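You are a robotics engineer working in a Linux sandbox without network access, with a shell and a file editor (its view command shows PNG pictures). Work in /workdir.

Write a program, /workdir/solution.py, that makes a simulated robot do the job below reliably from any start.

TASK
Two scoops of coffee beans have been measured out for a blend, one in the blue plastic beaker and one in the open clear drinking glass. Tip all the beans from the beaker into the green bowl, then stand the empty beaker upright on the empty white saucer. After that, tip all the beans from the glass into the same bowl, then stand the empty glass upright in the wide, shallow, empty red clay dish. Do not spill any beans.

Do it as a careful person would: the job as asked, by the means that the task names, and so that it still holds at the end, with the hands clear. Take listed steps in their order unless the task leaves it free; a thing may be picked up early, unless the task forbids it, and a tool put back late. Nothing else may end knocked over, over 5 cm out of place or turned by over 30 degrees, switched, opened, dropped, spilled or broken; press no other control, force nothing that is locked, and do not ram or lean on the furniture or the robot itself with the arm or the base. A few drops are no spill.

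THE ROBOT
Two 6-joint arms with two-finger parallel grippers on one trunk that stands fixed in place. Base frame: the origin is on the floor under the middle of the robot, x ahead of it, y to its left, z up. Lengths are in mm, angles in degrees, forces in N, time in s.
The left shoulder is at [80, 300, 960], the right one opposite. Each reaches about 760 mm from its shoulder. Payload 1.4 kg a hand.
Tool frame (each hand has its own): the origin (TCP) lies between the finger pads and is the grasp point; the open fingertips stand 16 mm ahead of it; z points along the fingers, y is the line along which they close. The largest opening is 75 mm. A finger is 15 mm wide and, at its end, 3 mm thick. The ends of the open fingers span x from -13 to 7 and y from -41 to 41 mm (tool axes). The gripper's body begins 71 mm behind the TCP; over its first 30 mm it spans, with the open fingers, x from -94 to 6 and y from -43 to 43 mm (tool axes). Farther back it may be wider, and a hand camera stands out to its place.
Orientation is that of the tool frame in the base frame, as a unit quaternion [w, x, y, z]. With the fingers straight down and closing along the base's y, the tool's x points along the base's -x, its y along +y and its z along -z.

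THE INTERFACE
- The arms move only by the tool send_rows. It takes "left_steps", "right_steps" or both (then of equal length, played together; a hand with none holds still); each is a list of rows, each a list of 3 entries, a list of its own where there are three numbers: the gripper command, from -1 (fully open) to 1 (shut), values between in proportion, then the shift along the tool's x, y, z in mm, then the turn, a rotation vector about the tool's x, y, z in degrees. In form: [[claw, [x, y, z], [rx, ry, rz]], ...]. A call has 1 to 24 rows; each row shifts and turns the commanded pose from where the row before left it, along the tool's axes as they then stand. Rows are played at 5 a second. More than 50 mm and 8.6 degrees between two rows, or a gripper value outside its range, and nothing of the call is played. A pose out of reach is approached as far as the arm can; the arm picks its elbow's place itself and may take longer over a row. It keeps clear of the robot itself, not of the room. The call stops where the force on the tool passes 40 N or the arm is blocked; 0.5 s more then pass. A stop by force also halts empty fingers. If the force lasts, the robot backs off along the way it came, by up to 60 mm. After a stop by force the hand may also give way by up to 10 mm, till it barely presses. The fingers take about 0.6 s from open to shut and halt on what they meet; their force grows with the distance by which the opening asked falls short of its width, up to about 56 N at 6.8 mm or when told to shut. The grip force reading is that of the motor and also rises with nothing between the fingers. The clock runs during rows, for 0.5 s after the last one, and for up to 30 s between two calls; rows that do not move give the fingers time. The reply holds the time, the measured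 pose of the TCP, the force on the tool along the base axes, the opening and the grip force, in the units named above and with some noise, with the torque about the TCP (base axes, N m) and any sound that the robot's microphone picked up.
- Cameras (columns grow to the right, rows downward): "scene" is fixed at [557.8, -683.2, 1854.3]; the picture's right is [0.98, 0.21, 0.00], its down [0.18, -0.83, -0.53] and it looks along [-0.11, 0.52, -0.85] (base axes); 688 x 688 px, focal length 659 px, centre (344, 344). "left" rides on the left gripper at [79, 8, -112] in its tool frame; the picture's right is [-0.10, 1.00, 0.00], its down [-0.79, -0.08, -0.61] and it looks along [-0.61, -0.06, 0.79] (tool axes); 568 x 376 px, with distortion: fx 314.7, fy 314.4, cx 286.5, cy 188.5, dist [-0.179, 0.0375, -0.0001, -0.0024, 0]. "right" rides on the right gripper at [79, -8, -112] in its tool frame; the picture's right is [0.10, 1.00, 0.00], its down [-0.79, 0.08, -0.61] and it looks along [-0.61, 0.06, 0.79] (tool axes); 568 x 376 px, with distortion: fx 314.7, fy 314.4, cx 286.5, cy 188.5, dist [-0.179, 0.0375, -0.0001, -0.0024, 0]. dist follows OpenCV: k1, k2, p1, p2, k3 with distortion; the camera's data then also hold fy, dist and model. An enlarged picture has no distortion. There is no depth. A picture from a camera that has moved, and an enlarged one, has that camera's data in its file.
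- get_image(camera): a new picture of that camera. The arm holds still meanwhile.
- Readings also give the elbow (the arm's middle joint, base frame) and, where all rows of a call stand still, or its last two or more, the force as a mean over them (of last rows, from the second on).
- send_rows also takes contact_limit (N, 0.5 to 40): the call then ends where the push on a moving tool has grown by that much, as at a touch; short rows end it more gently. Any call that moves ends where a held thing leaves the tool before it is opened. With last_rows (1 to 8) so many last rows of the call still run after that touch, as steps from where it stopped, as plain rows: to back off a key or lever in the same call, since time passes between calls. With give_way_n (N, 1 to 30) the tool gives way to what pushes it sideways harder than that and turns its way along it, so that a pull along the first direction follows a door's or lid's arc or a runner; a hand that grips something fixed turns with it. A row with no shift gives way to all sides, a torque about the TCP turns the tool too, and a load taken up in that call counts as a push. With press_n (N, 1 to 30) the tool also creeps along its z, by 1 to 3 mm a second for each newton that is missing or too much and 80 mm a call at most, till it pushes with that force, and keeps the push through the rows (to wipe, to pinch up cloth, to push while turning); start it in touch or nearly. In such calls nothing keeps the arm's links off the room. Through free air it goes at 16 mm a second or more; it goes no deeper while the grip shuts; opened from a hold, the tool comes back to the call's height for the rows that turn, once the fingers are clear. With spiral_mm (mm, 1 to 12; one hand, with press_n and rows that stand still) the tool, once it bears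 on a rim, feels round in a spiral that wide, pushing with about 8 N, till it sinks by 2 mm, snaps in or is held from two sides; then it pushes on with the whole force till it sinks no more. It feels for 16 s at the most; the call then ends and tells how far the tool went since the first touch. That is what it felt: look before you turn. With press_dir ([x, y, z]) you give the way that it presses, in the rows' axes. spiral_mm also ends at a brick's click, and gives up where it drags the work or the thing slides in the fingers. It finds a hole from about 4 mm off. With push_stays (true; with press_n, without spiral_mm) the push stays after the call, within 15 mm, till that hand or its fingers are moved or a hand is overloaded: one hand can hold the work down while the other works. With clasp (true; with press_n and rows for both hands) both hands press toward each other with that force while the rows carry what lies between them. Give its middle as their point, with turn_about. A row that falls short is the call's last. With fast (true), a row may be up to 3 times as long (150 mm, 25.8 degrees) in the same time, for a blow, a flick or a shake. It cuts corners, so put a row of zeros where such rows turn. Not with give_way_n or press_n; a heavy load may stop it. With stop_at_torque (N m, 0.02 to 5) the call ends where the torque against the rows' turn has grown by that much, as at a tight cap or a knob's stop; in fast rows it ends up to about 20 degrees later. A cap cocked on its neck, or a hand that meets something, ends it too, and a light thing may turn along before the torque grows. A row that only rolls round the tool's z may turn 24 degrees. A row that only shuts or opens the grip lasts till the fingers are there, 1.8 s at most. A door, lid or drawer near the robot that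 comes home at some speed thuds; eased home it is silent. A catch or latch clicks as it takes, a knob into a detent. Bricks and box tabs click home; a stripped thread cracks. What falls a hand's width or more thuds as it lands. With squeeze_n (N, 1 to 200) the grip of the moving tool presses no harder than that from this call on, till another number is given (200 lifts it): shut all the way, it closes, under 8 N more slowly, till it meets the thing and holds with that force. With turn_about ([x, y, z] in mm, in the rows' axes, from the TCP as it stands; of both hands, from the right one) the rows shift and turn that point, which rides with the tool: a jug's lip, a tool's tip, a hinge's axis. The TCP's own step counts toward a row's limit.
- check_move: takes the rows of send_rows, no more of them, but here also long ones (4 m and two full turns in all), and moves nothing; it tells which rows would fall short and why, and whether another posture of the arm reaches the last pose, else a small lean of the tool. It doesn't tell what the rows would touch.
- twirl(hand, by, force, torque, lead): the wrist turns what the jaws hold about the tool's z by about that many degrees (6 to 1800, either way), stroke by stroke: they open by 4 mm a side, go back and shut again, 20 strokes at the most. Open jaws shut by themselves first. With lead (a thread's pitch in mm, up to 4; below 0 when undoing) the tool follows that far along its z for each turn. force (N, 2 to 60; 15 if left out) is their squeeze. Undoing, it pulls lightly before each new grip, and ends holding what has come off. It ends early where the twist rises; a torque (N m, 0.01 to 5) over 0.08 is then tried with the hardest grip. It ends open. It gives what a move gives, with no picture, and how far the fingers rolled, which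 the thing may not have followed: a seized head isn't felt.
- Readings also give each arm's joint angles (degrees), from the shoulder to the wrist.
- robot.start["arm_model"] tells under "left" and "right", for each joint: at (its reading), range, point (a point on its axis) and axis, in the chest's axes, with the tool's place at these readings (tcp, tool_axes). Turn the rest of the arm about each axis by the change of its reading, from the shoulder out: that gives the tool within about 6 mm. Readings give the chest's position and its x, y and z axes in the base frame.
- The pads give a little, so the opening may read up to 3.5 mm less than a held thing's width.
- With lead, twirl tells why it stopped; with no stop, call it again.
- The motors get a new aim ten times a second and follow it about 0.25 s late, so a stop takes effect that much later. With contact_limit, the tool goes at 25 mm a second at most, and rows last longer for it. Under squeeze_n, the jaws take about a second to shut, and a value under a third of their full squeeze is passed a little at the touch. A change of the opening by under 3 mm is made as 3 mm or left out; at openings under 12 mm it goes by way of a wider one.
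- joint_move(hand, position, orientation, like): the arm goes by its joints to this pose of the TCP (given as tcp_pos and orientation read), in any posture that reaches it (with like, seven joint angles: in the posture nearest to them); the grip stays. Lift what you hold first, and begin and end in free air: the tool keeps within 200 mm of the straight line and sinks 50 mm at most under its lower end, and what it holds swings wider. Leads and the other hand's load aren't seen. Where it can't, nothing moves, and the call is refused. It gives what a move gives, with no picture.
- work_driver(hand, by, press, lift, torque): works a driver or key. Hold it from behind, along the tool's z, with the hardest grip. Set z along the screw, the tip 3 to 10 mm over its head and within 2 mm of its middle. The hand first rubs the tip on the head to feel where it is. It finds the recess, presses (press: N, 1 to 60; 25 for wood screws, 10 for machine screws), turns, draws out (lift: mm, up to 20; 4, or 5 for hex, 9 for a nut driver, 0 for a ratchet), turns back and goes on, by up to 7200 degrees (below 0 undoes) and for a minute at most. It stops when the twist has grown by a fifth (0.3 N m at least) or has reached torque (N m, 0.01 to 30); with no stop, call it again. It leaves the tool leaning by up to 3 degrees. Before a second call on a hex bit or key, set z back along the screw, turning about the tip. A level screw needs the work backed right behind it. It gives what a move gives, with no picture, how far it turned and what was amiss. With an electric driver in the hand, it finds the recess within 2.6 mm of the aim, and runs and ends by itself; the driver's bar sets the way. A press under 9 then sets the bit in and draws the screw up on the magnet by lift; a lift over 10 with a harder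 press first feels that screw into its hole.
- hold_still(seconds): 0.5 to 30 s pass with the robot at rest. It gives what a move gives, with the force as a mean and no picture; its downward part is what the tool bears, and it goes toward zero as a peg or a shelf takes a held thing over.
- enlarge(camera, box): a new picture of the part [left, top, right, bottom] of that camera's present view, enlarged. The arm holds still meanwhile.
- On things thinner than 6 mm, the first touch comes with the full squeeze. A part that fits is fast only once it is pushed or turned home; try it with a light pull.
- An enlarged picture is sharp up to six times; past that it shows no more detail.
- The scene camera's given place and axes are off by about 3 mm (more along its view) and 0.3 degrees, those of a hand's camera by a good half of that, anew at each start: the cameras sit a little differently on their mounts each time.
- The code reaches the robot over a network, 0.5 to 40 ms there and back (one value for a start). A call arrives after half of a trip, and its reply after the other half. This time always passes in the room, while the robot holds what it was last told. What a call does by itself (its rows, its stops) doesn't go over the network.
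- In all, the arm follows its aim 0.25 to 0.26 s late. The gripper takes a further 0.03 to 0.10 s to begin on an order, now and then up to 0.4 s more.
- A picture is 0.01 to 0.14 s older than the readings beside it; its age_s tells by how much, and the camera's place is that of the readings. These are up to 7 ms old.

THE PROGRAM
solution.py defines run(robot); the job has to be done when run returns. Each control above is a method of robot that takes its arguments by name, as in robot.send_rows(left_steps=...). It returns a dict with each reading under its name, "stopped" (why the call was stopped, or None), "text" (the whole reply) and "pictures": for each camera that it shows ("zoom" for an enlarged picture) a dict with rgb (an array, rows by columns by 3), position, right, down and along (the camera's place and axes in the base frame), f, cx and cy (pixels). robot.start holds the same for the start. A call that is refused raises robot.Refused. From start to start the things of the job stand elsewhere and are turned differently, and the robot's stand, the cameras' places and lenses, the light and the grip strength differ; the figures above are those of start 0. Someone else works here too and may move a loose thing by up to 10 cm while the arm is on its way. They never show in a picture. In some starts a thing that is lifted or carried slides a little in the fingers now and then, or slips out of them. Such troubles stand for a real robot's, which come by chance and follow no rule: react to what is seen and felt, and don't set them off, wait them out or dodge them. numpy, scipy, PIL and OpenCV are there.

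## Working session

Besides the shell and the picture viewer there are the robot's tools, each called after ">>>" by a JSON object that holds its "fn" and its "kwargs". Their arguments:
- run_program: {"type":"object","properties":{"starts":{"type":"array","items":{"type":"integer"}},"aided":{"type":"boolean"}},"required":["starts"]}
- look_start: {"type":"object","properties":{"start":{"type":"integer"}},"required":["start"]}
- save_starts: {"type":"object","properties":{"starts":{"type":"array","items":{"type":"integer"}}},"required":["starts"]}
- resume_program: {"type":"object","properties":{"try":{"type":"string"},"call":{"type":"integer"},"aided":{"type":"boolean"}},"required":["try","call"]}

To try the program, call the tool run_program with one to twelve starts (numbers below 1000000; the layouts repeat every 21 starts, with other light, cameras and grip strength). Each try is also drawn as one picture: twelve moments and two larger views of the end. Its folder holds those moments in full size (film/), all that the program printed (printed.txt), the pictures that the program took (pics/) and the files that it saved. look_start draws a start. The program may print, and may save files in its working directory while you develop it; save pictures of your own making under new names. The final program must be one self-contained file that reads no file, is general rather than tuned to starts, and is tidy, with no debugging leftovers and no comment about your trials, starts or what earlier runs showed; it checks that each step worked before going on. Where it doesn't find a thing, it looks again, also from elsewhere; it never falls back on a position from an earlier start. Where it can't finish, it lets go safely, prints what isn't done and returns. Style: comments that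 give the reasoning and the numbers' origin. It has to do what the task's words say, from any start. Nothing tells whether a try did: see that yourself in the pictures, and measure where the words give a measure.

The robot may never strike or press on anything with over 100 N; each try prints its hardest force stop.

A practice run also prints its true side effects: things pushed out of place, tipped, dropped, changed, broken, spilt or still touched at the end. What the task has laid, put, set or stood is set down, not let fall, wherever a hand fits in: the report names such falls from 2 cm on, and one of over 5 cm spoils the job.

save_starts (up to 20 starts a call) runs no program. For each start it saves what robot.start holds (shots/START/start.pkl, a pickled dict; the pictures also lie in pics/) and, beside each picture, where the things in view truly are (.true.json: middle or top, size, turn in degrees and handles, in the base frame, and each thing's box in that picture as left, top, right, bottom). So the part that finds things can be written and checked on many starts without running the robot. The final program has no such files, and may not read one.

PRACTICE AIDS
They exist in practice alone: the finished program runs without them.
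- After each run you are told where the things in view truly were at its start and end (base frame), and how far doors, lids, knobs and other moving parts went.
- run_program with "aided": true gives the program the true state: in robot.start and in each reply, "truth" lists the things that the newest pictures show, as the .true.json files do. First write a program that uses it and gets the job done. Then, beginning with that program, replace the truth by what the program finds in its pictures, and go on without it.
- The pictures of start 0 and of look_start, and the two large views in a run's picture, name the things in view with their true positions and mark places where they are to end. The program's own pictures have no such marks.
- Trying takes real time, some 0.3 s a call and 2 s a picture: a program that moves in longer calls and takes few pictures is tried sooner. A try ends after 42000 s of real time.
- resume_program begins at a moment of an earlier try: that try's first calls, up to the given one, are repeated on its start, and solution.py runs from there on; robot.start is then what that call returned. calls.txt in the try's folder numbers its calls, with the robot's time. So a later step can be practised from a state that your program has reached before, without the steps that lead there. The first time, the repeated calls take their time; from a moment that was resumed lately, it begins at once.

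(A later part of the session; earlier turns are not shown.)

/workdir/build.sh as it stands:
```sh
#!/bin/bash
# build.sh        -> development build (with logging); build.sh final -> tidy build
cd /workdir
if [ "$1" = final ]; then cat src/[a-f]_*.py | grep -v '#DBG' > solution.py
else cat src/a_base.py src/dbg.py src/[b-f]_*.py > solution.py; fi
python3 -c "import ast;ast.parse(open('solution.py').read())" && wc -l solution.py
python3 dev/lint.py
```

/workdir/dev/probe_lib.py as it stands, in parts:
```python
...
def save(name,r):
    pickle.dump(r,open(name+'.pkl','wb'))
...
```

```bash
cd /workdir && cat src/c_arm.py
```

```text
# ---------------------------------------------------------------- the arms

JOINTS = [0, 1, 3, 4, 5, 6]  # the third of the seven listed joints is a dummy
SWING, SHOULDER = np.eye(6)[:2]  # the joints that turn the whole arm sideways and downward
OPEN, SHUT = -1.0, 1.0
CRUISE = COUNTER + 125  # above the tallest things within reach: the cups and a jar of 108 mm


class Held(namedtuple('Held', 'cup foot pitch')):
    """A cup in the hand: its foot in the tool frame, and the hand's pitch at which it is upright."""

    @property
    def axes(self):
        """The cup's axes (ahead, sideways, up) in the tool frame, as rows."""
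        return hand_axes(0, self.pitch)

    @property
    def height(self):
        """How high on the cup the TCP is."""
        return -self.axes[2] @ self.foot

    @property
    def firm(self):
        """Whether the pads lie across the cup's middle and under its rim, at a workable pitch."""
        return self.axes[0] @ self.foot < 13 and 28 < self.height < self.cup.height - 24 and 17 < self.pitch < 50


def hand_balls(opening):
    """The gripper as balls (x, y, z, radius) in the tool frame, measured in pictures of it. Each
    finger is a wedge that widens from its tip to a base of 100 by 28 mm."""
    corners = (-89, 5, -53, 6), (-89, 23, -53, 6), (-58, 19, -52, 10), (-28, 19, -53, 10), (1, 23, -55, 6)
    finger = np.linspace((-3, 0, 10, 7), corners, 7).reshape(-1, 4)[4:] + [0, opening / 2, 0, 0]
    slide = grid([-83, -57, -31, -5], [-45, -15, 15, 45], [-70], [14])
    motor = grid([-44], [0], [-105, -130, -155], [31])
    stalk = grid([0, 20, 40, 60], [0], [-116], [12])
    camera = grid([87], [-8, 8], [-122], [18])
    return np.vstack([finger, finger * [1, -1, 1, 1], slide, (-78, 0, -95, 18), motor, stalk, camera])


class Chain:
    """An arm's nominal kinematics. Both directions take whole arrays of postures or poses."""

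    def __init__(self, start, side):
        model = start['arm_model'][side]
        chest, origin = np.array(start['chest axes']), np.array(start['chest position'])
        self.at = np.array(model['at'])[JOINTS]
        self.low, self.high = np.array(model['range'])[JOINTS].T
        self.points = np.array(model['point'])[JOINTS] @ chest + origin
        self.axes = unit(np.array(model['axis'])[JOINTS] @ chest)
        self.tcp = np.array(model['tcp']) @ chest + origin
        self.R = Rotation.from_matrix((np.array(model['tool_axes']) @ chest).T).as_matrix()
        # The last two axes cross in the wrist point.
        self.wrist = self.points[5] + self.axes[5] * ((self.points[4] - self.points[5]) @ self.axes[5])

    def forward(self, q):
        """The TCP, the tool's axes and the joints' places."""
        R, shift, places = np.eye(3), np.zeros(q.shape[:-1] + (3,)), []
        for i, (point, axis) in enumerate(zip(self.points, self.axes)):
            places.append(apply(R, point) + shift)
            R = R @ about(axis, q[..., i] - self.at[i])
            shift = places[-1] - apply(R, point)
        return apply(R, self.tcp) + shift, R @ self.R, np.stack(places, -2)

    def inverse(self, p, R):
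        """The elbow-up posture; the elbow comes out straight where the pose is too far away."""
        base, shoulder, elbow, knuckle = self.points[:4]
        hinge, last = self.axes[1], self.axes[5] * np.sign(self.axes[5] @ self.R[:, 2])
        turn = R @ self.R.T
        wrist = p + apply(turn, self.wrist - self.tcp)
        swing = angle_about(self.axes[0], self.wrist - base, wrist - base)
        undo = about(self.axes[0], -swing)
        wrist, turn = base + apply(undo, wrist - base), undo @ turn
        pitch = angle_about(hinge, last, apply(turn, last))
        span = wrist - apply(about(hinge, pitch), self.wrist - knuckle) - shoulder
        upper, fore = np.linalg.norm(elbow - shoulder), np.linalg.norm(knuckle - elbow)
        bend = np.arccos(np.clip(((span ** 2).sum(-1) - upper ** 2 - fore ** 2) / (2 * upper * fore), -1, 1))
        lift = (angle_about(hinge, elbow - shoulder, span)
                - np.degrees(np.arctan2(fore * np.sin(bend), upper + fore * np.cos(bend))))
        bend = np.degrees(bend) - angle_about(hinge, elbow - shoulder, knuckle - elbow)
        turn = about(hinge, -pitch) @ turn
        yaw = angle_about(self.axes[4], last, apply(turn, last))
        turn = about(self.axes[4], -yaw) @ turn
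        roll = angle_about(self.axes[5], self.R[:, 0], apply(turn, self.R[:, 0]))
        return self.at + np.stack([swing, lift, bend, pitch - lift - bend, yaw, roll], -1)


class Arm:
    """One arm: what its readings truly mean, and its moves. Postures are joint readings; poses
    are true ones."""
    # What is calibrated, with its usual value and spread as measured with the hands' cameras:
    # six joint offsets, a shift and a tilt of the whole arm, the sag of two wrist joints under
    # a level hand, and a shift and a turn of the camera on its mount.
    USUAL = np.r_[np.zeros(11), 1.1, 0.5, np.zeros(6)]
    SPREAD = np.array([0.5, 0.5, 0.5, 4, 4, 4, 20, 10, 10, 0.5, 0.5, 0.4, 0.3, 1.7, 1.7, 1.7, 0.17, 0.17, 0.17])
    # How far each joint trails its command through friction, a little under what the readings show.
    FRICTION = np.array([0.15, 0.55, 0.15, 0.35, 0.2, 0.15])
    LEFT_OVER = np.diag([0.8, 0.8, 0.8, 0.15, 0.15, 0.15]) ** 2  # what this model leaves unexplained

    def __init__(self, robot, side):
        self.robot, self.side = robot, side
        self.chain = Chain(robot.start, side)
        self.reading = robot.start
        self.claw, self.held = OPEN, None
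        self.goal = self.q  # the posture that is wanted
        self.droop = np.zeros(6)  # how far the load holds each joint short of its command
        self.sense = np.zeros(6)  # the way that each joint last went
        self.errors = self.USUAL.copy()
        self.sightings = []
        self.aim = self.chain.forward(self.q)[:2]  # the pose last commanded, as it would be read
        camera = View(robot.start['pictures'][side])
        self.mount = (camera.p - self.aim[0]) @ self.aim[1], self.aim[1].T @ camera.R

    @property
    def q(self):
        return np.array(self.reading[self.side + '_joint angles'])[JOINTS]

    @property
    def opening(self):
        return self.reading[self.side + '_opening']

    @property
    def most_lag(self):
        """A free joint trails its command by up to 2 degrees with an empty hand, and 5 with the full glass."""
        return 7 if self.held else 3.5

    def _sag(self, q, errors):
        """The hand's weight bends the two wrist joints by its lever about each."""
        R = self.chain.forward(q)[1]
        hinge = apply(about(self.chain.axes[0], q[..., 0] - self.chain.at[0]), self.chain.axes[1])
        yaw_axis = apply(R @ self.chain.R.T @ about(self.chain.axes[5], self.chain.at[5] - q[..., 5]),
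                         self.chain.axes[4])
        moment = np.cross(UP, R[..., 2])
        sag = np.zeros(q.shape)
        sag[..., 3] = errors[11] * (moment * hinge).sum(-1)
        sag[..., 4] = errors[12] * (moment * yaw_axis).sum(-1)
        return sag

    def pose(self, q=None, errors=None):
        """The true TCP, tool axes and joint places in a posture (the present one by default)."""
        q = self.q if q is None else q
        errors = self.errors if errors is None else errors
        p, R, places = self.chain.forward(q + errors[:6] + self._sag(q, errors))
        tilt, base = rot([*errors[9:11], 0]), self.chain.points[0]
        shift = base - tilt @ base + errors[6:9]
        return p @ tilt.T + shift, tilt @ R, places @ tilt.T + shift

    def posture(self, p, R):
        """The posture that truly gives a pose, and its slack to the arm's limits in degrees."""
        tilt, base = rot([*self.errors[9:11], 0]), self.chain.points[0]
        q = self.chain.inverse((p - base - self.errors[6:9]) @ tilt + base, tilt.T @ R) - self.errors[:6]
        q = q - self._sag(q, self.errors)
        slack = np.minimum(q - self.chain.low, self.chain.high - q).min(-1)
        # The elbow is straight at 14 degrees, and near that a millimetre of reach costs it degrees.
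        elbow = np.minimum(q[..., 2], self.chain.inverse(p, R)[..., 2] + 5)
        return q, np.minimum(slack, (elbow - 28) / 2.5)

    def body(self, q, bare=False):
        """The centres and radii of balls that cover the wrist, the hand and (unless bare) its cup."""
        p, R, places = self.pose(q)
        balls = hand_balls(self.opening if self.held else 75)
        if self.held and not bare:
            spots = np.vstack([rings(*self.held.cup.profile), 30 * UP, 58 * UP])
            radii = np.r_[np.ones(len(spots) - 2), 29, 31]
            balls = np.vstack([balls, np.c_[self.held.foot + spots @ self.held.axes, radii]])
        centres = p[..., None, :] + balls[:, :3] @ np.swapaxes(R, -1, -2)
        return np.concatenate([centres, places[..., 3:, :]], -2), np.r_[balls[:, 3], 42, 42, 36]

    def shadow(self, sought=None):
        """Balls that cover the whole arm as it stands, and its cup unless that is what is sought."""
        centres, radii = self.body(self.q, bare=self.held and self.held.cup is sought)
        places = self.pose()[2]
        links = np.linspace(places[1:5], places[2:6], 8).reshape(-1, 3)
        return np.vstack([centres, links]), np.r_[radii, np.tile([50, 60, 45, 40], 8)]

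    def _camera(self, q, errors):
        p, R, _ = self.pose(q, errors)
        return p + apply(R, self.mount[0] + errors[13:16]), R @ rot(errors[16:19]) @ self.mount[1]

    def place_view(self, view):
        """A picture of this hand's camera, put at the camera's true pose."""
        return view.placed(*self._camera(self.q, self.errors))

    def look(self, counter):
        """A new picture of this hand's camera. Where it shows enough granite, the calibration is
        renewed with it."""
        view = View(self.robot.get_image(camera=self.side)['pictures'][self.side])
        # Uncalibrated, the picture is up to 12 degrees or 70 pixels from where it is expected.
        located = counter.locate(self.place_view(view), 20 if self.sightings else 75)
        if located:
            was = self.place_view(view); log('  sight', self.side, self.q, 'innov', located[0].p - was.p, rotvec(located[0].R @ was.R.T), 'sd', np.sqrt(np.diag(located[1])))  #DBG
            weight = np.linalg.inv(np.linalg.cholesky(located[1] + self.LEFT_OVER))
            self.sightings.append((self.q, located[0].p, located[0].R, weight))
            q, seen_p, seen_R, weights = map(np.array, zip(*self.sightings))

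            def misfit(errors):
                p, R = self._camera(q, errors)
                off = np.hstack([seen_p - p, rotvec(seen_R @ R.transpose(0, 2, 1))])
                return np.r_[apply(weights, off).ravel(), (errors - self.USUAL) / self.SPREAD]

            self.errors = least_squares(misfit, self.errors, x_scale=self.SPREAD, loss='soft_l1', f_scale=3).x
        else: log('  sight', self.side, self.q, 'FAILED')  #DBG
        return self.place_view(view)

    def _command(self, q):
        """The pose to ask for so as to get a posture: past it by what friction and load will take."""
        command = q + self.droop + self.FRICTION * self.sense
        return self.chain.forward(np.clip(command, self.chain.low + 0.5, self.chain.high - 0.5))[:2]

    def _row_to(self, q):
        """The row for a posture. What is too much for one row is left to the next."""
        self.sense = np.clip(self.sense + (q - self.goal) / 0.1, -1, 1)
        self.goal = q
        (p0, R0), (p, R) = self.aim, self._command(q)
        step = np.array([(p - p0) @ R0, rotvec(R0.T @ R)])
        shift, turn = step / max(1, *np.linalg.norm(step, axis=1) / [48, 8.4])
        self.aim = p0 + R0 @ shift, R0 @ rot(turn)
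        return [self.claw, shift.tolist(), turn.tolist()]

    def send(self, postures, **options):
        """Command postures, one a row, and check after each call that the arm and its cup came along."""
        for first in range(0, len(postures), 24):
            rows = [self._row_to(q) for q in postures[first:first + 24]]
            self.reading = self.robot.send_rows(**{self.side + '_steps': rows}, **options)
            log('   ', self.side[0], 't', self.reading['clock'], 'n', len(rows), 'at', self.pose()[0], 'miss', self.pose()[0] - self.pose(self.goal)[0], self.q - self.goal, 'q', self.q, 'droop', self.droop, 'F', self.reading[self.side + '_ft_force'], 'op', self.opening, self.reading['stopped'] or '', [l for l in self.reading['text'].split('\n') if not l.startswith(('left_', 'right_', 'chest', 'clock', 'left joints', 'right joints'))] or '')  #DBG
            why = self.reading['stopped']
            if not why and abs(self.q - self.goal).max() > self.most_lag:
                why = 'the arm has not followed'
            if why or 'out of reach' in self.reading['text']:
                self.aim = self._command(self.q)  # the next rows count from where the arm has got to
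            if why:
                self.goal = self.q
            if self.held and self.opening < 40:  # the cups are at least 54 mm wide
                why = f'the {self.held.cup.name} slipped out of the fingers'
                self.held = None
            if why:
                raise Setback(why)

    def play(self, postures, mm=22.0, degrees=6.0):
        """Go through postures by the joints, by at most so many mm and degrees a row."""
        q = np.vstack([self.goal, postures])
        q = np.vstack([np.linspace(a, b, 10, endpoint=False) for a, b in zip(q, q[1:])] + [q[-1]])
        p, R, _ = self.chain.forward(q)
        cost = np.maximum(np.linalg.norm(np.diff(p, axis=0), axis=1) / mm,
                          np.linalg.norm(rotvec(R[1:] @ R[:-1].transpose(0, 2, 1)), axis=1) / degrees)
        along = np.r_[0, np.cumsum(cost + 1e-9)]
        # Shorter rows at both ends keep the soft arm from swinging.
        rows = np.cumsum(np.r_[0.3, 0.7, np.ones(max(0, int(np.ceil(along[-1])) - 2)), 0.7, 0.3])
        self.send(np.column_stack([np.interp(rows * along[-1] / rows[-1], along, joint) for joint in q.T]))

    def settle(self, rounds=3):
        """Learn the droop from what the joints still lack, and make up for it."""
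        for _ in range(rounds):
            (p, R, _), (p_goal, R_goal, _) = self.pose(), self.pose(self.goal)
            if np.linalg.norm((p - p_goal) / [2, 2, 4]) < 1 and np.linalg.norm(rotvec(R @ R_goal.T)) < 0.8:
                return  # the joints' sticking allows no better, least of all in height
            lack = self.goal - self.q
            lack[abs(lack) < [0.12, 0.2, 0.2, 0.3, 0.25, 0.4]] = 0  # about 1.5 mm at the cup
            # A joint that has to turn back gets much of what it lacks with the friction's change.
            droop = self.droop + lack * np.where(lack * self.sense < 0, 0.6, 0.85)
            if abs(droop).max() > self.most_lag:
                raise Setback('the arm bears on something')
            self.droop, self.sense = droop, np.where(lack, np.sign(lack), self.sense)
            self.send([self.goal])

    def line(self, p, R, mm=8.0):
        """Go straight to a pose."""
        p0, R0, _ = self.pose(self.goal)
        part = np.linspace(0, 1, 9)[1:, None]
        self.play(self.posture(p0 + part * (p - p0), rot(part * rotvec(R @ R0.T)) @ R0)[0], mm)

    def lifted(self, q, mm):
        """A posture with the hand raised. Far out, the shoulder does that alone: this is always
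        within reach, and as the shoulder is level with the cups, the hand goes straight up there."""
        p, R, places = self.pose(q)
        reach = np.linalg.norm(p - places[..., 1, :], axis=-1, keepdims=True)
        swung = q - SHOULDER * np.degrees(mm / reach)
        straight = self.posture(p + mm * UP, R)[0]
        return swung + np.interp(reach, [400, 520], [1, 0]) * (straight - swung)

    def cruising(self, q):
        """A posture lifted until the hand and its cup are above everything on the counter."""
        options = self.lifted(q, np.arange(0, 250, 5)[:, None])
        centres, radii = self.body(options)
        return options[np.minimum((centres[..., 2] - radii).min(-1), CRUISE).argmax()]

    def travel(self, q):
        """Rise, and cross to above a posture."""
        self.play([self.cruising(on_way) for on_way in np.linspace(self.goal, q, 10)])

    def relax(self):
        """From the next row on, stay where the arm has got to, and neither carry nor press."""
        self.goal, self.droop, self.sense = self.q, np.zeros(6), np.zeros(6)

    def grip(self, claw, **options):
        self.claw = claw
        self.send([self.goal] * 3, **options)
```

```bash
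cd /workdir && grep -n -B12 -A6 SETBACK runs/021_start40/log.txt | cut -c1-420; grep -n "" runs/021_start40/calls.txt | sed -n 180,200p | cut -c1-200
```

```text
156-  sight right [ 14.7  -5.8 135.2  -8.3  88.4   2.4] innov [-0.4  0.3  0.9] [ 0.   0.  -0.1] sd [0.5 1.1 0.9 0.1 0.3 0.3]
157-  check glass 3.78 [0. 0. 0.] edge 0.85 396.62 old 1.0
158-    r t 178.0 n 7 at [ 467.5 -178.   951.4] miss [-3.1  1.4 -5.2] [0.3 0.2 0.2 0.6 0.  0.1] q [ 14.8   3.2 128.7  -9.8  88.6   2.5] droop [0. 0. 0. 0. 0. 0.] F [-4.5, -0.6, -0.2] op 75.0  
159-    r t 178.8 n 1 at [ 471.3 -179.2  956.4] miss [ 0.8  0.2 -0.2] [ 0.1  0.1  0.2 -0.7  0.2  0.1] q [ 14.6   3.1 128.7 -11.1  88.8   2.5] droop [-0.2 -0.1 -0.2 -0.5  0.   0. ] F [1.4, 1.6, -3.6] op 75.0  
160-  sight right [ 14.6   3.1 128.7 -11.1  88.8   2.5] innov [-0.5  0.9 -0.6] [ 0.  -0.2  0.4] sd [0.2 0.5 0.5 0.1 0.2 0.2]
161-  check glass 3.78 [0. 0. 0.] edge 0.81 339.87 old 1.0
162-    r t 180.8 n 6 at [ 497.8 -173.   952.4] miss [ 0.1 -0.7  0.4] [-0.1 -0.1  0.3 -0.5  0.1  0.1] q [ 14.4   9.2 122.8 -11.2  88.6   2.5] droop [-0.2 -0.1 -0.2 -0.5  0.   0. ] F [-4.2, 0.2, -0.2] op 75.0  
163-  sight right [ 14.4   9.2 122.8 -11.2  88.6   2.5] innov [-0.8  0.6  0.1] [-0.  -0.2  0.1] sd [0.2 0.2 0.4 0.1 0.2 0.1]
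164-  check glass 3.78 [-1.  0.  0.] edge 0.8 213.75 old 1.0
165-STATE in (array([4.2, 0.5, 8.2]), 0, [511.0, -174.0, 945.0], [900.0, 990.0]) believed None 0.0 bowl [[647.0, -65.0, 938.0], 83.0]
166-    r t 182.7 n 3 at [ 498.3 -172.3  953.9] miss [ 1.  -0.2  1.8] [-0.1 -0.1  0.1 -0.5 -0.   0.1] q [ 14.4   9.2 122.6 -11.2  88.5   2.5] droop [-0.2 -0.1 -0.2 -0.5  0.   0. ] F [-3.0, -0.6, 0.7] op 65.1  
167-    r t 186.2 n 16 at [ 500.6 -172.2 1053.5] miss [  7.1   0.8 -32.3] [-0.2  2.9  3.3 -4.8 -0.1 -0. ] q [ 14.3   0.8 112.9   0.8  88.4   2.3] droop [-0.2 -0.1 -0.2 -0.5  0.   0. ] F [-1.7, -1.1, -0.5] op 26.0 stopped in row 12 (right hand): the held thing left the tool; the commanded pose is now the measured one ['stopped in row 12 (right hand): the held thing left the tool; the commanded pose is now the measured
168:SETBACK the glass slipped out of the fingers
169-    r t 187.8 n 3 at [ 500.3 -170.7 1051.5] miss [-0.3  1.5 -2. ] [0.2 0.2 0.  0.1 0.1 0.2] q [ 14.5   1.  112.9   0.9  88.5   2.5] droop [0. 0. 0. 0. 0. 0.] F [-0.4, -1.0, 0.9] op 74.6  
170-    r t 193.3 n 24 at [ 209.4 -483.7 1050.5] miss [-1.2  0.1  2.5] [ 0.6 -0.2 -0.4  0.4  1.2 -0.1] q [-45.1 -36.9 125.2  45.9  94.1   6. ] droop [0. 0. 0. 0. 0. 0.] F [0.0, 0.6, -0.7] op 74.6  
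171-    r t 194.2 n 2 at [ 187.2 -483.4 1045.8] miss [-1.8  0.8  0.9] [ 0.7 -0.4 -0.   0.4  1.3 -0.1] q [-48.6 -39.3 126.3  48.5  94.4   6.2] droop [0. 0. 0. 0. 0. 0.] F [1.8, -0.7, 2.4] op 74.6  
172-  check beaker 3.56 [0. 0. 0.] edge 0.98 392.6 old 1.0
173-  check bowl 8.33 [0.  0.5 0. ] edge 0.99 508.57 old 1.0
174-  check saucer 6.61 [ 0.5 -1.   0. ] edge 1.0 254.49 old 1.0
180:180 178.8 s get_image
181:181 179.0 s enlarge
182:182 180.8 s send_rows
183:183 180.9 s get_image
184:184 181.1 s enlarge
185:185 181.2 s enlarge
186:186 182.7 s send_rows
187:187 186.2 s send_rows
188:188 187.8 s send_rows
189:189 193.3 s send_rows
190:190 194.2 s send_rows
191:191 194.3 s enlarge
192:192 194.3 s enlarge
193:193 194.4 s enlarge
194:194 194.5 s enlarge
195:195 194.6 s enlarge
196:196 194.9 s enlarge
197:197 195.1 s enlarge
198:198 195.4 s enlarge
199:199 195.5 s enlarge
200:200 195.6 s enlarge
```

```bash
cd /workdir && grep -l "left the tool" runs/*/log.txt; grep -h -B2 -A3 "left the tool" runs/018_start4/log.txt | cut -c1-260; python3 - <<'E'
from PIL import Image
ims=[Image.open(f'runs/021_start40/film/{n}.png') for n in ('09_183s','10_218s')]
print(ims[0].size)
W=sum(i.width for i in ims); m=Image.new('RGB',(W,ims[0].height)); x=0
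for i in ims: m.paste(i,(x,0)); x+=i.width
m.save('pics/slip40.png')
E
```

```text
runs/009_start2/log.txt
runs/009_start4/log.txt
runs/018_start4/log.txt
runs/021_start40/log.txt
STATE in (array([ 3.9, -0.6,  6.9]), 0, [545.0, -120.0, 945.0], [900.0, 990.0]) believed None 0.0 bowl [[634.0, 25.0, 938.0], 94.0]
    r t 254.7 n 3 at [ 535.1 -116.6  952. ] miss [0.4 0.5 0.2] [ 0.1  0.1 -0.2  0.2  0.2 -0.2] q [ 19.6  17.5 112.5 -11.5  88.2   0.1] droop [ 0.   0.3 -0.7 -0.3  0.   0. ] F [-3.3, -2.2, -0.1] op 64.7  
    r t 258.4 n 17 at [ 530.8 -117.6 1047.5] miss [  8.5   3.  -52.5] [ 0.   5.3  1.6 -1.5 -0.   0. ] q [ 19.5   7.7 108.9  -6.7  88.    0.3] droop [ 0.   0.3 -0.7 -0.3  0.   0. ] F [-0.2, -0.9, -1.3] op 18.5 stopped in row 11 (right hand): the held thing left
SETBACK the glass slipped out of the fingers
    r t 259.5 n 3 at [ 530.  -118.  1045.5] miss [-0.7 -0.4 -2. ] [ 0.   0.   0.2  0.1  0.  -0.1] q [ 19.5   7.7 109.1  -6.6  88.    0.2] droop [0. 0. 0. 0. 0. 0.] F [2.3, 0.9, 1.5] op 74.6  
    r t 264.8 n 24 at [ 293.2 -473.2 1062.5] miss [-2.9 -0.8  2.9] [ 0.  -0.7  0.1  0.1  0.7 -0.4] q [-35.8 -29.5 122.8  33.6  90.2   0.7] droop [0. 0. 0. 0. 0. 0.] F [4.0, -0.2, 3.5] op 74.6  
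(640, 400)
```

View /workdir/pics/slip40.png

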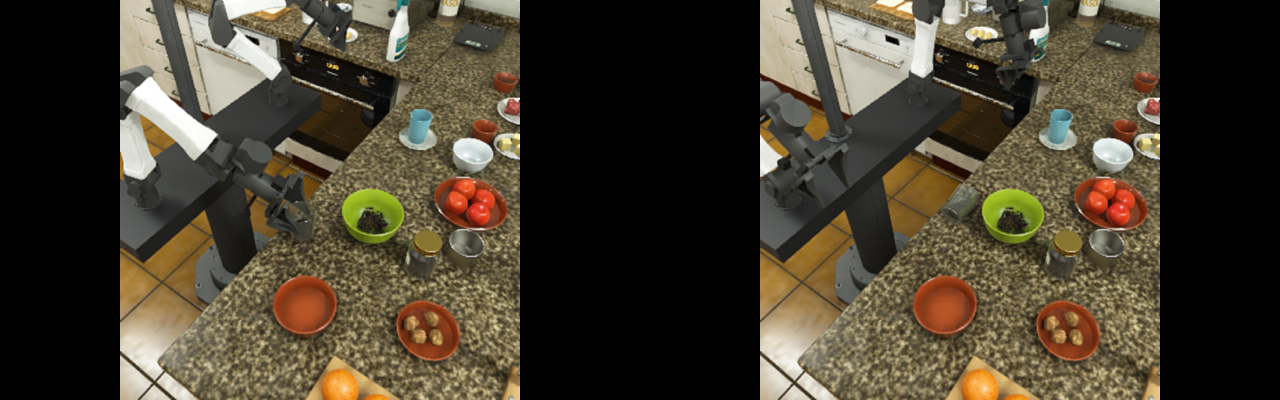

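```bash
cd /workdir && grep -h -B3 -A1 "left the tool" runs/009_start2/log.txt runs/009_start4/log.txt | cut -c1-250; cat > solution.py <<'E'
import numpy as np
from scipy.spatial.transform import Rotation
def run(robot):
    r = robot.start
    w,x,y,z = r['right_orientation']
    R = Rotation.from_quat([x,y,z,w]).as_matrix()
    def show(r):
        t = robot.get_image(camera='scene')
        g = [a for a in t['truth'] if 'glass' in str(a.get('name',''))] if isinstance(t['truth'], list) else t['truth']
        g=[a for a in g if 'juice' in a['name']]
        print(r['clock'], r['right_tcp_pos'], r['right_opening'], r['right_grip_force'], r['right_ft_force'], r['stopped'], [{k:v for k,v in a.items() if k not in ('box','name')} for a in g])
    show(r)
    for i in range(7):
        r = robot.send_rows(right_steps=[[1, (np.array([0,0,10.])@R).tolist(), [0,0,0]]]*2)
        show(r)
        if r['stopped']: break
E
```

```text
  hold beaker [55.   0.  29.4] 20.95 rating 0.78 was [55.4 -0.  30.3] 23.95
STATE lifted (array([14.2, -0.3, 12.1]), 2, [623.0, 114.0, 973.0], [926.0, 1020.0]) believed [12.9  0.  13.3] 0.91 bowl [[560.0, -12.0, 938.0], -176.0]
  pour 32.82 to 135 step 12.0 turn -25,-40,-60,-80,-70 spout -45,-45,-35,-25,-25 pull 0,0,0,0,20 rise 58,14,16,18,38 slack 17,12,10,8,10
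    l t 64.1 n 17 at [ 596.5  120.4 1094.5] miss [72.  39.4  1.1] [-12.9  -3.2  25.4 -52.1 -10.2  42.2] q [ 16.3  15.1  96.2 -14.3  79.3  -6.1] droop [ 0.2 -0.1 -0.6 -0.7  0.2  0. ] F [-3.1, 1.1, -1.1] op 26.0 stopped in row 6 (left hand): the held t
SETBACK the beaker slipped out of the fingers
--
    l t 156.7 n 4 at [ 480.9  -52.3 1087.1] miss [ 4.5 -1.4 -1.2] [-0.   0.4 -0.6 -0.6  0.9 -0.8] q [23.3 51.6 42.6 25.7 17.  30.1] droop [-0.  -0.7  0.5 -0.7  0.3 -0.5] F [4.9, -0.6, 0.9] op 61.4  
    l t 158.0 n 4 at [ 467.2  -67.1 1085.3] miss [ 3.8 -1.4 -2.8] [-0.   0.5 -0.4 -0.5  0.7 -0.4] q [25.3 51.7 42.8 25.8 16.8 30.5] droop [-0.  -0.7  0.5 -0.7  0.3 -0.5] F [-4.5, 1.8, -2.0] op 61.4  
  pour 54.39 to 130 step 12.0 turn -35,-50,-55,-60,-40 spout -60,-50,-45,-40,-45 pull 0,10,10,10,20 rise 59,16,28,37,59 slack 8,7,8,6,4
    l t 162.9 n 21 at [ 576.8    3.2 1091.5] miss [ -48.2 -103.8   -1.8] [  2.    4.3  -4.   -4.5 -26.7  35. ] q [ 22.3  41.3  46.1  32.8  55.  -21. ] droop [-0.  -0.7  0.5 -0.7  0.3 -0.5] F [11.1, -4.2, 4.8] op 36.9 stopped in row 13 (left hand): th
SETBACK the beaker slipped out of the fingers
```

>>> {"fn": "resume_program", "kwargs": {"try": "021_start40", "call": 186, "aided": true}}

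```text
start 40: the program ran to its end; ended at 187 s after 9 calls; force stops 0; side effects: none; picture: runs/022_start40/film.png
truly, at the start (base frame, mm): tooth mug middle [520.0, 75.0, 945.0], turned -12.0 degrees; green bowl middle [647.0, -65.0, 938.0], turned 83.0 degrees; saucer middle [596.0, 334.0, 908.0], turned -37.0 degrees; juice glass middle [511.0, -174.0, 945.0], turned -77.0 degrees; clay dish middle [639.0, -341.0, 918.0], turned -76.0 degrees; cutlery top drawer middle [602.0, 350.0, 760.0], slid to 0.0 (shut 0.0, open 270.0); linen top drawer middle [601.0, -260.0, 738.0], slid to 0.0 (shut 0.0, open 270.0); cutlery second drawer middle [602.0, 350.0, 597.0], slid to 0.0 (shut 0.0, open 270.0); sauce bowl middle [770.0, 310.0, 930.0], turned 90.0 degrees; small clay dish middle [760.0, 470.0, 920.0], turned 90.0 degrees; orange half middle [790.0, -440.0, 930.0], turned 90.0 degrees; tomato middle [800.0, 180.0, 928.0], turned 88.0 degrees; linen middle drawer middle [597.0, -260.0, 512.0], slid to -0.0 (shut 0.0, open 270.0); tomato middle [802.0, 121.0, 926.0], turned 93.0 degrees
truly, at the end (base frame, mm): tooth mug middle [592.0, 333.0, 950.0], turned 19.0 degrees; green bowl middle [647.0, -65.0, 938.0], turned 83.0 degrees; saucer middle [596.0, 334.0, 908.0], turned -37.0 degrees; juice glass middle [519.0, -177.0, 945.0], turned -96.0 degrees; clay dish middle [639.0, -341.0, 918.0], turned -76.0 degrees; spray bottle trigger middle [300.0, 733.0, 1125.0], turned to -0.0 degrees (shut 0.0, open 20.0); lid of the coffee beans jar middle [800.0, -100.0, 1004.0], turned -90.0 degrees; spray bottle middle [300.0, 770.0, 1035.0], turned 90.0 degrees; jar of coffee beans middle [800.0, -100.0, 954.0], turned -90.0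 degrees; linen top drawer middle [601.0, -260.0, 738.0], slid to 0.0 (shut 0.0, open 270.0); oven temperature dial middle [203.0, 707.0, 795.0], turned to 0.0 degrees (shut 0.0, open 260.0); croquette middle [63.0, 790.0, 915.0], turned 91.0 degrees; walnut middle [846.0, -246.0, 916.0], turned -90.0 degrees; plate of croquettes middle [30.0, 790.0, 908.0], turned 90.0 degrees; walnut middle [876.0, -212.0, 917.0], turned 179.0 degrees; walnut middle [870.0, -263.0, 918.0], turned 5.0 degrees
truly, parts that move: cutlery top drawer slides from 0 (shut) to 270 (open) mm: 0 at the start, 0 to 0 on the way, 0 at the end; linen top drawer slides from 0 (shut) to 270 (open) mm: 0 at the start, 0 to 0 on the way, 0 at the end; cutlery second drawer slides from 0 (shut) to 270 (open) mm: 0 at the start, 0 to 0 on the way, 0 at the end; linen middle drawer slides from 0 (shut) to 270 (open) mm: -0 at the start, -0 to -0 on the way, -0 at the end; spray bottle trigger turns from 0 (shut) to 20 (open) degrees: -0 at the start, -0 to -0 on the way, -0 at the end; oven temperature dial turns from 0 (shut) to 260 (open) degrees: 0 at the start, 0 to 0 on the way, 0 at the end
182.7 [513.1, -177.6, 941.8] 65.1 31.8 [-2.5, -0.1, 0.5] None [{'centre': [511.0, -174.0, 945.0], 'size': [68.0, 66.0, 90.0], 'yaw': -77.0, 'tilt': 0, 'foot_top_z': [900.0, 990.0]}]
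183.7 [510.3, -178.2, 943.7] 65.1 31.3 [-1.2, -0.3, -5.2] None [{'centre': [509.0, -175.0, 946.0], 'size': [68.0, 66.0, 90.0], 'yaw': -77.0, 'tilt': 2, 'foot_top_z': [900.0, 993.0]}]
184.7 [507.3, -179.1, 959.7] 65.1 31.4 [0.0, 0.2, -4.3] None [{'centre': [506.0, -176.0, 962.0], 'size': [68.0, 66.0, 90.0], 'yaw': -77.0, 'tilt': 3, 'foot_top_z': [915.0, 1009.0]}]
185.6 [508.1, -178.8, 979.7] 65.1 31.3 [-0.4, -0.1, -4.5] None [{'centre': [507.0, -175.0, 981.0], 'size': [68.0, 66.0, 90.0], 'yaw': -77.0, 'tilt': 3, 'foot_top_z': [934.0, 1028.0]}]
187.2 [513.3, -177.8, 1013.5] 42.5 0.1 [0.8, -0.3, -0.2] stopped in row 2 (right hand): the held thing left the tool; the commanded pose is now the measured one [{'centre': [519.0, -177.0, 945.0], 'size': [68.0, 66.0, 90.0], 'yaw': -96.0, 'tilt': 0, 'foot_top_z': [900.0, 990.0]}]
```

```bash
cd /workdir && ./build.sh && tail -5 solution.py && python3 dev/spill2.py 021_start19 021_start102 021_start5 2>&1 | tail -12 | cut -c1-200
```

```text
1295 solution.py
unknown attrs set() | unused ['time', 'REC'] []
    except (Trouble, robot.Refused) as trouble:
        print(f'Giving up: {trouble}.')
        job.wind_up()
    job.report()
    finish(job)  #DBG
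021_start19 2 candidates
021_start102 0 candidates
021_start5 0 candidates
```

View /workdir/pics/spill.png

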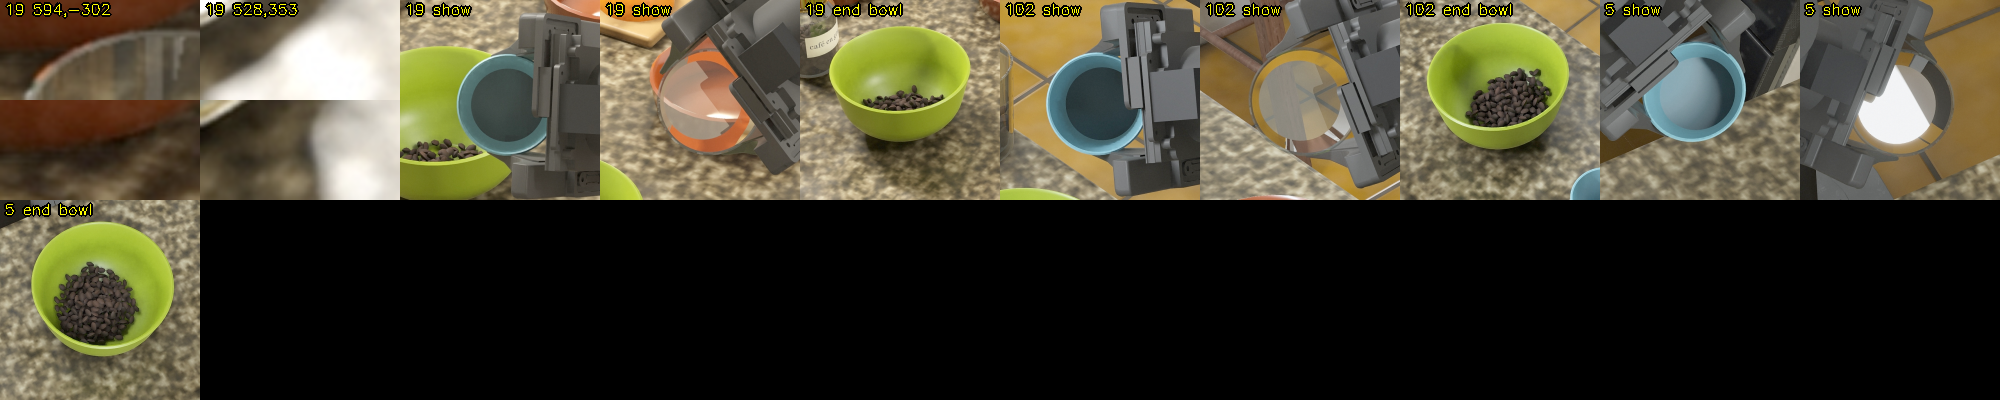

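```bash
cd /workdir && cat src/a_base.py src/b_vision.py
```

```text
"""Tip the beans from the beaker and the glass into the bowl, and stand each cup in its place.

The scene camera finds the things by their outlines. The arms' readings can be centimetres off,
so each hand is calibrated against the scene camera through the granite's speckle, which both
cameras see. A cup is taken from the side and poured by rolling the wrist about the cup's lip.
Lengths are in mm and angles in degrees, in the base frame as the scene camera sees it.
"""
import copy
import itertools
from collections import namedtuple

import cv2
import numpy as np
from scipy.optimize import least_squares
from scipy.spatial.distance import cdist
from scipy.spatial.transform import Rotation

UP = np.array([0.0, 0.0, 1.0])
COUNTER = 900.0  # height of the worktop


class Trouble(Exception):
    """The job cannot go on."""


class Setback(Trouble):
    """A step did not work, but may after a fresh look."""


# ---------------------------------------------------------------- geometry

def unit(v):
    return v / np.linalg.norm(v, axis=-1, keepdims=True)


def rot(vector):
    """Rotation matrices from rotation vectors."""
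    vector = np.asarray(vector, float)
    flat = Rotation.from_rotvec(vector.reshape(-1, 3), degrees=True).as_matrix()
    return flat.reshape(vector.shape + (3,))


def about(axis, angle):
    return rot(np.asarray(angle, float)[..., None] * axis)


def rotvec(matrix):
    return Rotation.from_matrix(matrix).as_rotvec(degrees=True)


def apply(matrix, v):
    return np.einsum('...ij,...j->...i', matrix, v)


def angle_about(axis, a, b):
    """The signed turn about axis that takes the direction a to b."""
    return np.degrees(np.arctan2(np.cross(a, b) @ axis, (a * b).sum(-1) - (a @ axis) * (b @ axis)))


def angle_between(a, b):
    return np.degrees(np.arccos(np.clip((unit(a) * unit(b)).sum(-1), -1, 1)))


def heading(azimuth):
    return about(UP, azimuth)[..., 0]


def azimuth_of(v):
    return np.degrees(np.arctan2(v[..., 1], v[..., 0]))


def hand_axes(azimuth, pitch):
    """Tool axes with the fingers pitched below the level and the camera underneath them.
    The last joint's range rules out the camera on top."""
    return about(UP, azimuth) @ about(np.array([0.0, 1.0, 0.0]), 90 + np.asarray(pitch))


# ---------------------------------------------------------------- pictures

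class View:
    """A picture with its camera: place p and axes R (right, down, along)."""

    def __init__(self, picture):
        self.rgb = np.ascontiguousarray(picture['rgb'])
        self.size = np.array(self.rgb.shape[1::-1])
        self.p = np.array(picture['position'], float)
        axes = np.column_stack([picture['right'], picture['down'], picture['along']])
        self.R = Rotation.from_matrix(axes).as_matrix()
        self.f = np.array([picture['f'], picture.get('fy', picture['f'])])
        self.centre = np.array([picture['cx'], picture['cy']]) - 0.5  # to pixel indices
        self.dist = np.array(picture.get('dist', np.zeros(5)), float)

    def placed(self, p, R):
        other = copy.copy(self)
        other.p, other.R = p, R
        return other

    def _distort(self, xy):
        if not self.dist.any():
            return xy
        k1, k2, p1, p2, k3 = self.dist
        x, y = np.clip(xy[..., 0], -3, 3), np.clip(xy[..., 1], -3, 3)
        r2 = x * x + y * y
        gain = 1 + r2 * (k1 + r2 * (k2 + r2 * k3))
        return np.stack([x * gain + 2 * p1 * x * y + p2 * (r2 + 2 * x * x),
                         y * gain + 2 * p2 * x * y + p1 * (r2 + 2 * y * y)], -1)

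    def project(self, points):
        local = (points - self.p) @ self.R
        xy = local[..., :2] / np.maximum(local[..., 2:], 1e-3)
        return self._distort(xy) * self.f + self.centre

    def rays(self, pixels):
        xy = seen = (pixels - self.centre) / self.f
        for _ in range(12):
            xy = xy + seen - self._distort(xy)
        return np.concatenate([xy, np.ones_like(xy[..., :1])], -1) @ self.R.T

    def on_counter(self, pixels):
        rays = self.rays(pixels)
        return self.p + rays * (COUNTER - self.p[2]) / np.minimum(rays[..., 2:], -1e-6)

    def inside(self, pixels):
        return ((pixels > 2) & (pixels < self.size - 3)).all(-1)

    def scale(self, point):
        """Pixels per mm at a point."""
        return self.f[0] / max((point - self.p) @ self.R[:, 2], 50.0)


def sample(image, pixels):
    """An image's values at an array of pixels; 0 outside it."""
    flat = np.clip(pixels, -1e4, 1e4).astype(np.float32).reshape(-1, 2)
    block = np.resize(flat, (len(flat) // 1024 + 1, 1024, 2))  # OpenCV takes no long lists
    values = cv2.remap(image, block, None, cv2.INTER_LINEAR).reshape((-1,) + image.shape[2:])
    return values[:len(flat)].reshape(pixels.shape[:-1] + image.shape[2:])


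def blur(image, sigma):
    return cv2.GaussianBlur(image, (0, 0), sigma)


def grey(rgb):
    return cv2.cvtColor(rgb, cv2.COLOR_RGB2GRAY).astype(np.float32)


def speckle(image):
    """The fine pattern of a grey picture, freed of lighting and contrast."""
    detail = blur(image, 0.9) - blur(image, 4)
    return detail / np.sqrt(blur(detail * detail, 6) + 4)


class CounterMap:
    """The granite's pattern from above, made of scene pictures; a hand camera is located on it."""
    CORNER = np.array([300.0, -750.0])  # with CELLS, covers all that the hands' cameras see well
    CELLS = (560, 1000)
    STEP = 1.5  # the speckles are 5 to 10 mm across
    HALF = 14  # half of a matched patch in pixels: a dozen speckles

    def __init__(self, views):
        x, y = np.meshgrid(*(c + self.STEP * np.arange(n) for c, n in zip(self.CORNER, self.CELLS)))
        points = np.stack([x, y, np.full_like(x, COUNTER)], -1)
        self.image = np.zeros(x.shape, np.float32)  # 0 stands for unseen
        for view in views:
            pixels = view.project(points)
            seen = view.inside(pixels)
            self.image[seen] = sample(grey(view.rgb), pixels)[seen] + 1

    def _matches(self, view, pattern, reach):
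        """Points of the counter, and the pixels at which they really show."""
        half, (width, height) = self.HALF, view.size
        points = view.on_counter(np.stack(np.meshgrid(np.arange(width), np.arange(height)), -1))
        drawn = sample(self.image, (points[..., :2] - self.CORNER) / self.STEP)
        # Seen flatter than about 13 degrees the pattern is smeared.
        usable = (drawn > 0) & (np.linalg.norm(points - view.p, axis=-1) < 4.5 * (view.p[2] - COUNTER))
        usable = cv2.erode(usable.astype(np.uint8), np.ones((half + 1, half + 1), np.uint8))
        drawn, padded = speckle(drawn), np.pad(pattern, reach)
        found = []
        for y, x in itertools.product(range(half, height - half, half), range(half, width - half, half)):
            if not usable[y, x]:
                continue
            patch = drawn[y - half:y + half + 1, x - half:x + half + 1]
            window = padded[y - half:y + half + 1 + 2 * reach, x - half:x + half + 1 + 2 * reach]
            likeness = cv2.matchTemplate(window, patch, cv2.TM_CCOEFF_NORMED)
            _, best, _, (i, j) = cv2.minMaxLoc(likeness)
            if best > 0.45 and 0 < i < 2 * reach and 0 < j < 2 * reach:
                du, dv = ((c - a) / (4 * b - 2 * a - 2 * c + 1e-9)
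                          for a, b, c in (likeness[j, i - 1:i + 2], likeness[j - 1:j + 2, i]))
                found.append([*points[y, x], x + i - reach + du, y + j - reach + dv])
        return np.hsplit(np.reshape(found, (-1, 5)), [3])

    def locate(self, view, reach):
        """The view at its true pose with that pose's covariance, or None. The view's given pose
        may be wrong by reach pixels."""
        pattern = speckle(grey(view.rgb))
        for window, tolerance in ((reach, 4), (10, 2), (4, 1)):
            points, pixels = self._matches(view, pattern, window)
            if len(points) < 20:
                return None
            flat = (view.rays(pixels) @ view.R)[:, :2] * view.f
            _, agree = cv2.findHomography(points[:, :2], flat, cv2.RANSAC, tolerance, maxIters=20000)
            if agree is None or agree.sum() < 20:  # overlapping patches agree by chance up to a dozen
                return None
            points, pixels = points[agree.ravel() > 0], pixels[agree.ravel() > 0]

            def shifted(x, view=view):
                return view.placed(view.p + x[:3], rot(x[3:]) @ view.R)

            fit = least_squares(lambda x: np.r_[(shifted(x).project(points) - pixels).ravel(), x / 30],
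                                np.zeros(6), loss='soft_l1', f_scale=0.5)
            view = shifted(fit.x)
        return view, np.linalg.inv(fit.jac.T @ fit.jac) * 0.6 ** 2  # 0.6 pixels of matching noise


# ---------------------------------------------------------------- the things

def rings(*circles):
    """Spots on level circles, each given by its radius and height."""
    return np.vstack([radius * heading(np.arange(0, 360, 30)) + height * UP for radius, height in circles])


def grid(*axes):
    return np.stack(np.meshgrid(*axes, indexing='ij'), -1).reshape(-1, len(axes))


class Thing:
    """A round thing of the job: the side of the arm that works at it, its profile (radius and height,
    from foot to rim), the height of its floor, and its tints: colours with the spots that show them."""

    def __init__(self, name, side, profile, floor, *tints):
        self.name, self.side, self.profile, self.floor, self.tints = name, side, profile, floor, tints
        self.radius, self.height = profile[-1]

    def floor_alone(self):
        """A cup's floor as a thing of its own: a disc within walls of 2 mm."""
        radius = self.profile[0][0] - 2
        return Thing('floor', self.side, [(radius, self.floor - 0.1), (radius, self.floor)], self.floor)

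    def outline(self, foot, axis, eye):
        """Points on the edges seen from eye, for a whole array of placings, and the stretch of edge
        that each point stands for (none where the thing itself hides it)."""
        foot, axis = (a[:, None] for a in np.broadcast_arrays(foot, axis))
        above = ((eye - foot) * axis).sum(-1, keepdims=True)
        near = eye - foot - above * axis
        away = np.linalg.norm(near, axis=-1, keepdims=True) + 1e-6
        near = near / away
        side = np.cross(axis, near)
        points, stretches, grazing = [], [], []
        for (r0, h0), (r1, h1) in zip(self.profile, self.profile[1:]):
            slope = (r1 - r0) / (h1 - h0)
            cos = np.clip((r0 + slope * (above - h0)) / away, -1, 1)  # where sight grazes this cone
            grazing.append(cos)
            h = np.arange(h0 + 2.0, h1, 4)[:, None]
            for sin in np.sqrt(1 - cos ** 2), -np.sqrt(1 - cos ** 2):
                out = cos * near + sin * side
                points.append(foot + (r0 + slope * (h - h0)) * out + h * axis)
                stretches.append(4 * (axis + slope * out) * (sin != 0) * np.ones_like(h))
        cos, sin, _ = heading(np.arange(0, 360, 7.5)).T[..., None]
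        for (r, h), limit, facing in (self.profile[0], grazing[0], -1), (self.profile[-1], grazing[-1], 1):
            points.append(foot + r * (cos * near + sin * side) + h * axis)
            shown = (cos > limit) | (facing * (above - h) > 0)
            stretches.append(np.radians(7.5) * r * (cos * side - sin * near) * shown)
        return np.concatenate(points, 1), np.concatenate(stretches, 1)


# The sizes are measured in enlarged pictures. The glass has no colour but that of its beans. A gold
# band tells the saucer from a white bowl, and a plain floor the dish from those that hold food.
BEAKER = Thing('beaker', 'left', [(27, 0), (32, 90)], 3, ('blue', rings((24, 40), (27, 80))))
SAUCER = Thing('saucer', 'left', [(35, 0), (59.5, 15)], 5, ('white', rings((25, 5), (46, 10))),
               ('gold', rings((57, 15), (58, 15))))
BOWL = Thing('bowl', 'left', [(36, 0), (50, 12), (66, 35), (75, 75)], 5,
             ('green', rings((62, 55), (68, 70))))
GLASS = Thing('glass', 'right', [(29, 0), (34, 90)], 10, ('beans', rings((8, 16), (17, 22))))
DISH = Thing('dish', 'right', [(62, 0), (68, 36)], 4, ('red', rings((40, 20), (59, 26))),
             ('plain', rings((12, 4), (26, 4), (40, 4))))
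CUPS, SEATS = (BEAKER, GLASS), (SAUCER, DISH)
THINGS = BEAKER, BOWL, SAUCER, DISH, GLASS  # the boldest first, as each may hide part of the next


class Clues:
    """The edges and colours of a picture at the scale of a place in it. free is 1 for the pixels
    that nothing known hides."""

    def __init__(self, view, place, free):
        self.view, self.px, self.free = view, view.scale(place), free
        image = blur(np.sqrt(view.rgb.astype(np.float32)) * 16, 0.8)  # the root evens out shadows
        gx, gy = cv2.Sobel(image, -1, 1, 0) / 8, cv2.Sobel(image, -1, 0, 1) / 8
        # An edge counts by how far it stands out from its surroundings and from the cameras' grain,
        # so the faint rim of the glass weighs about as much as a bold one.
        self.energy = (gx * gx + gy * gy).sum(-1)
        norm = self.energy + blur(self.energy, 3 * self.px) + 4
        self.edges = np.dstack([(gx * gx - gy * gy).sum(-1), (2 * gx * gy).sum(-1)]) / norm[..., None]

    def edge_support(self, thing, foot, axis, soft):
        """For each placing, the length of its outline that edges bear out within about soft mm,
        and the length in view."""
        points, stretches = thing.outline(foot, axis, self.view.p)
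        pixels = self.view.project(points)
        tx, ty = np.moveaxis(self.view.project(points + stretches / 10) - pixels, -1, 0) * 10 / self.px
        length = np.hypot(tx, ty) + 1e-6
        edges = sample(blur(self.edges, soft * self.px), pixels)
        along = (edges[..., 0] * (ty * ty - tx * tx) - 2 * edges[..., 1] * tx * ty) / length ** 2
        length = length * sample(self.free, pixels)
        return (np.minimum(along / 0.3, 1) * length).sum(-1), length.sum(-1)  # a clean edge gives 0.3

    def tinted(self, colour):
        """The pixels of a colour, with room for any cast, shade and gloss."""
        rgb = blur(self.view.rgb.astype(np.float32), 1.2) / 255
        hue, saturation, value = np.moveaxis(cv2.cvtColor(rgb, cv2.COLOR_RGB2HSV), -1, 0)
        blue = (abs(hue - 190) < 30) & (saturation > 0.22)
        # Granite varies by a quarter of its brightness, beans behind glass by about a tenth.
        mean = blur(value, 4 * self.px)
        mottle = np.sqrt(blur((value - mean) ** 2, 3 * self.px)) / (mean + 0.03)
        return {'blue': blue,
                'green': (abs(hue - 78) < 22) & (saturation > 0.45),
                'red': ((hue < 23) | (hue > 350)) & (saturation > 0.25),
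                'white': (saturation < 0.25) & (value > 0.45),
                'gold': (abs(hue - 48) < 25) & (saturation > 0.2) & (value > 0.55),
                'brown': ((hue < 45) | (hue > 270)) & (value < 0.5),
                'beans': ~blue & (saturation < 0.45) & (value < 0.55) & ((mottle < 0.14) | (mean < 0.2)),
                'plain': blur(self.energy, 1.5 * self.px) * self.px ** 2 < 40}[colour]

    def colour_share(self, foot, tints):
        """For each upright placing, how well the spots in view show their colours. Three in five
        count as all, since gloss and shade take some away."""
        share = np.ones(foot.shape[:-1])
        for colour, spots in tints:
            pixels = self.view.project(foot[..., None, :] + spots)
            free = sample(self.free, pixels)
            shown = sample(self.tinted(colour).astype(np.float32), pixels) * free
            share = share * np.minimum((shown.sum(-1) + 0.5) / (free.sum(-1) + 1) / 0.6, 1)
        return share

    def fit(self, thing, around, reach):
        """The best upright placing near a given one, with its edge support."""
        for span, step, soft in (reach, 2.0, 1.2), (2.0, 0.5, 0.7):
            feet = around + grid(*[np.arange(-span, span + 0.1, step)] * 2, [0])
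            borne, seen = self.edge_support(thing, feet, UP, soft)
            best = np.argmax(borne / (seen + 50))
            around = feet[best]
        return around, borne[best], seen[best]
```

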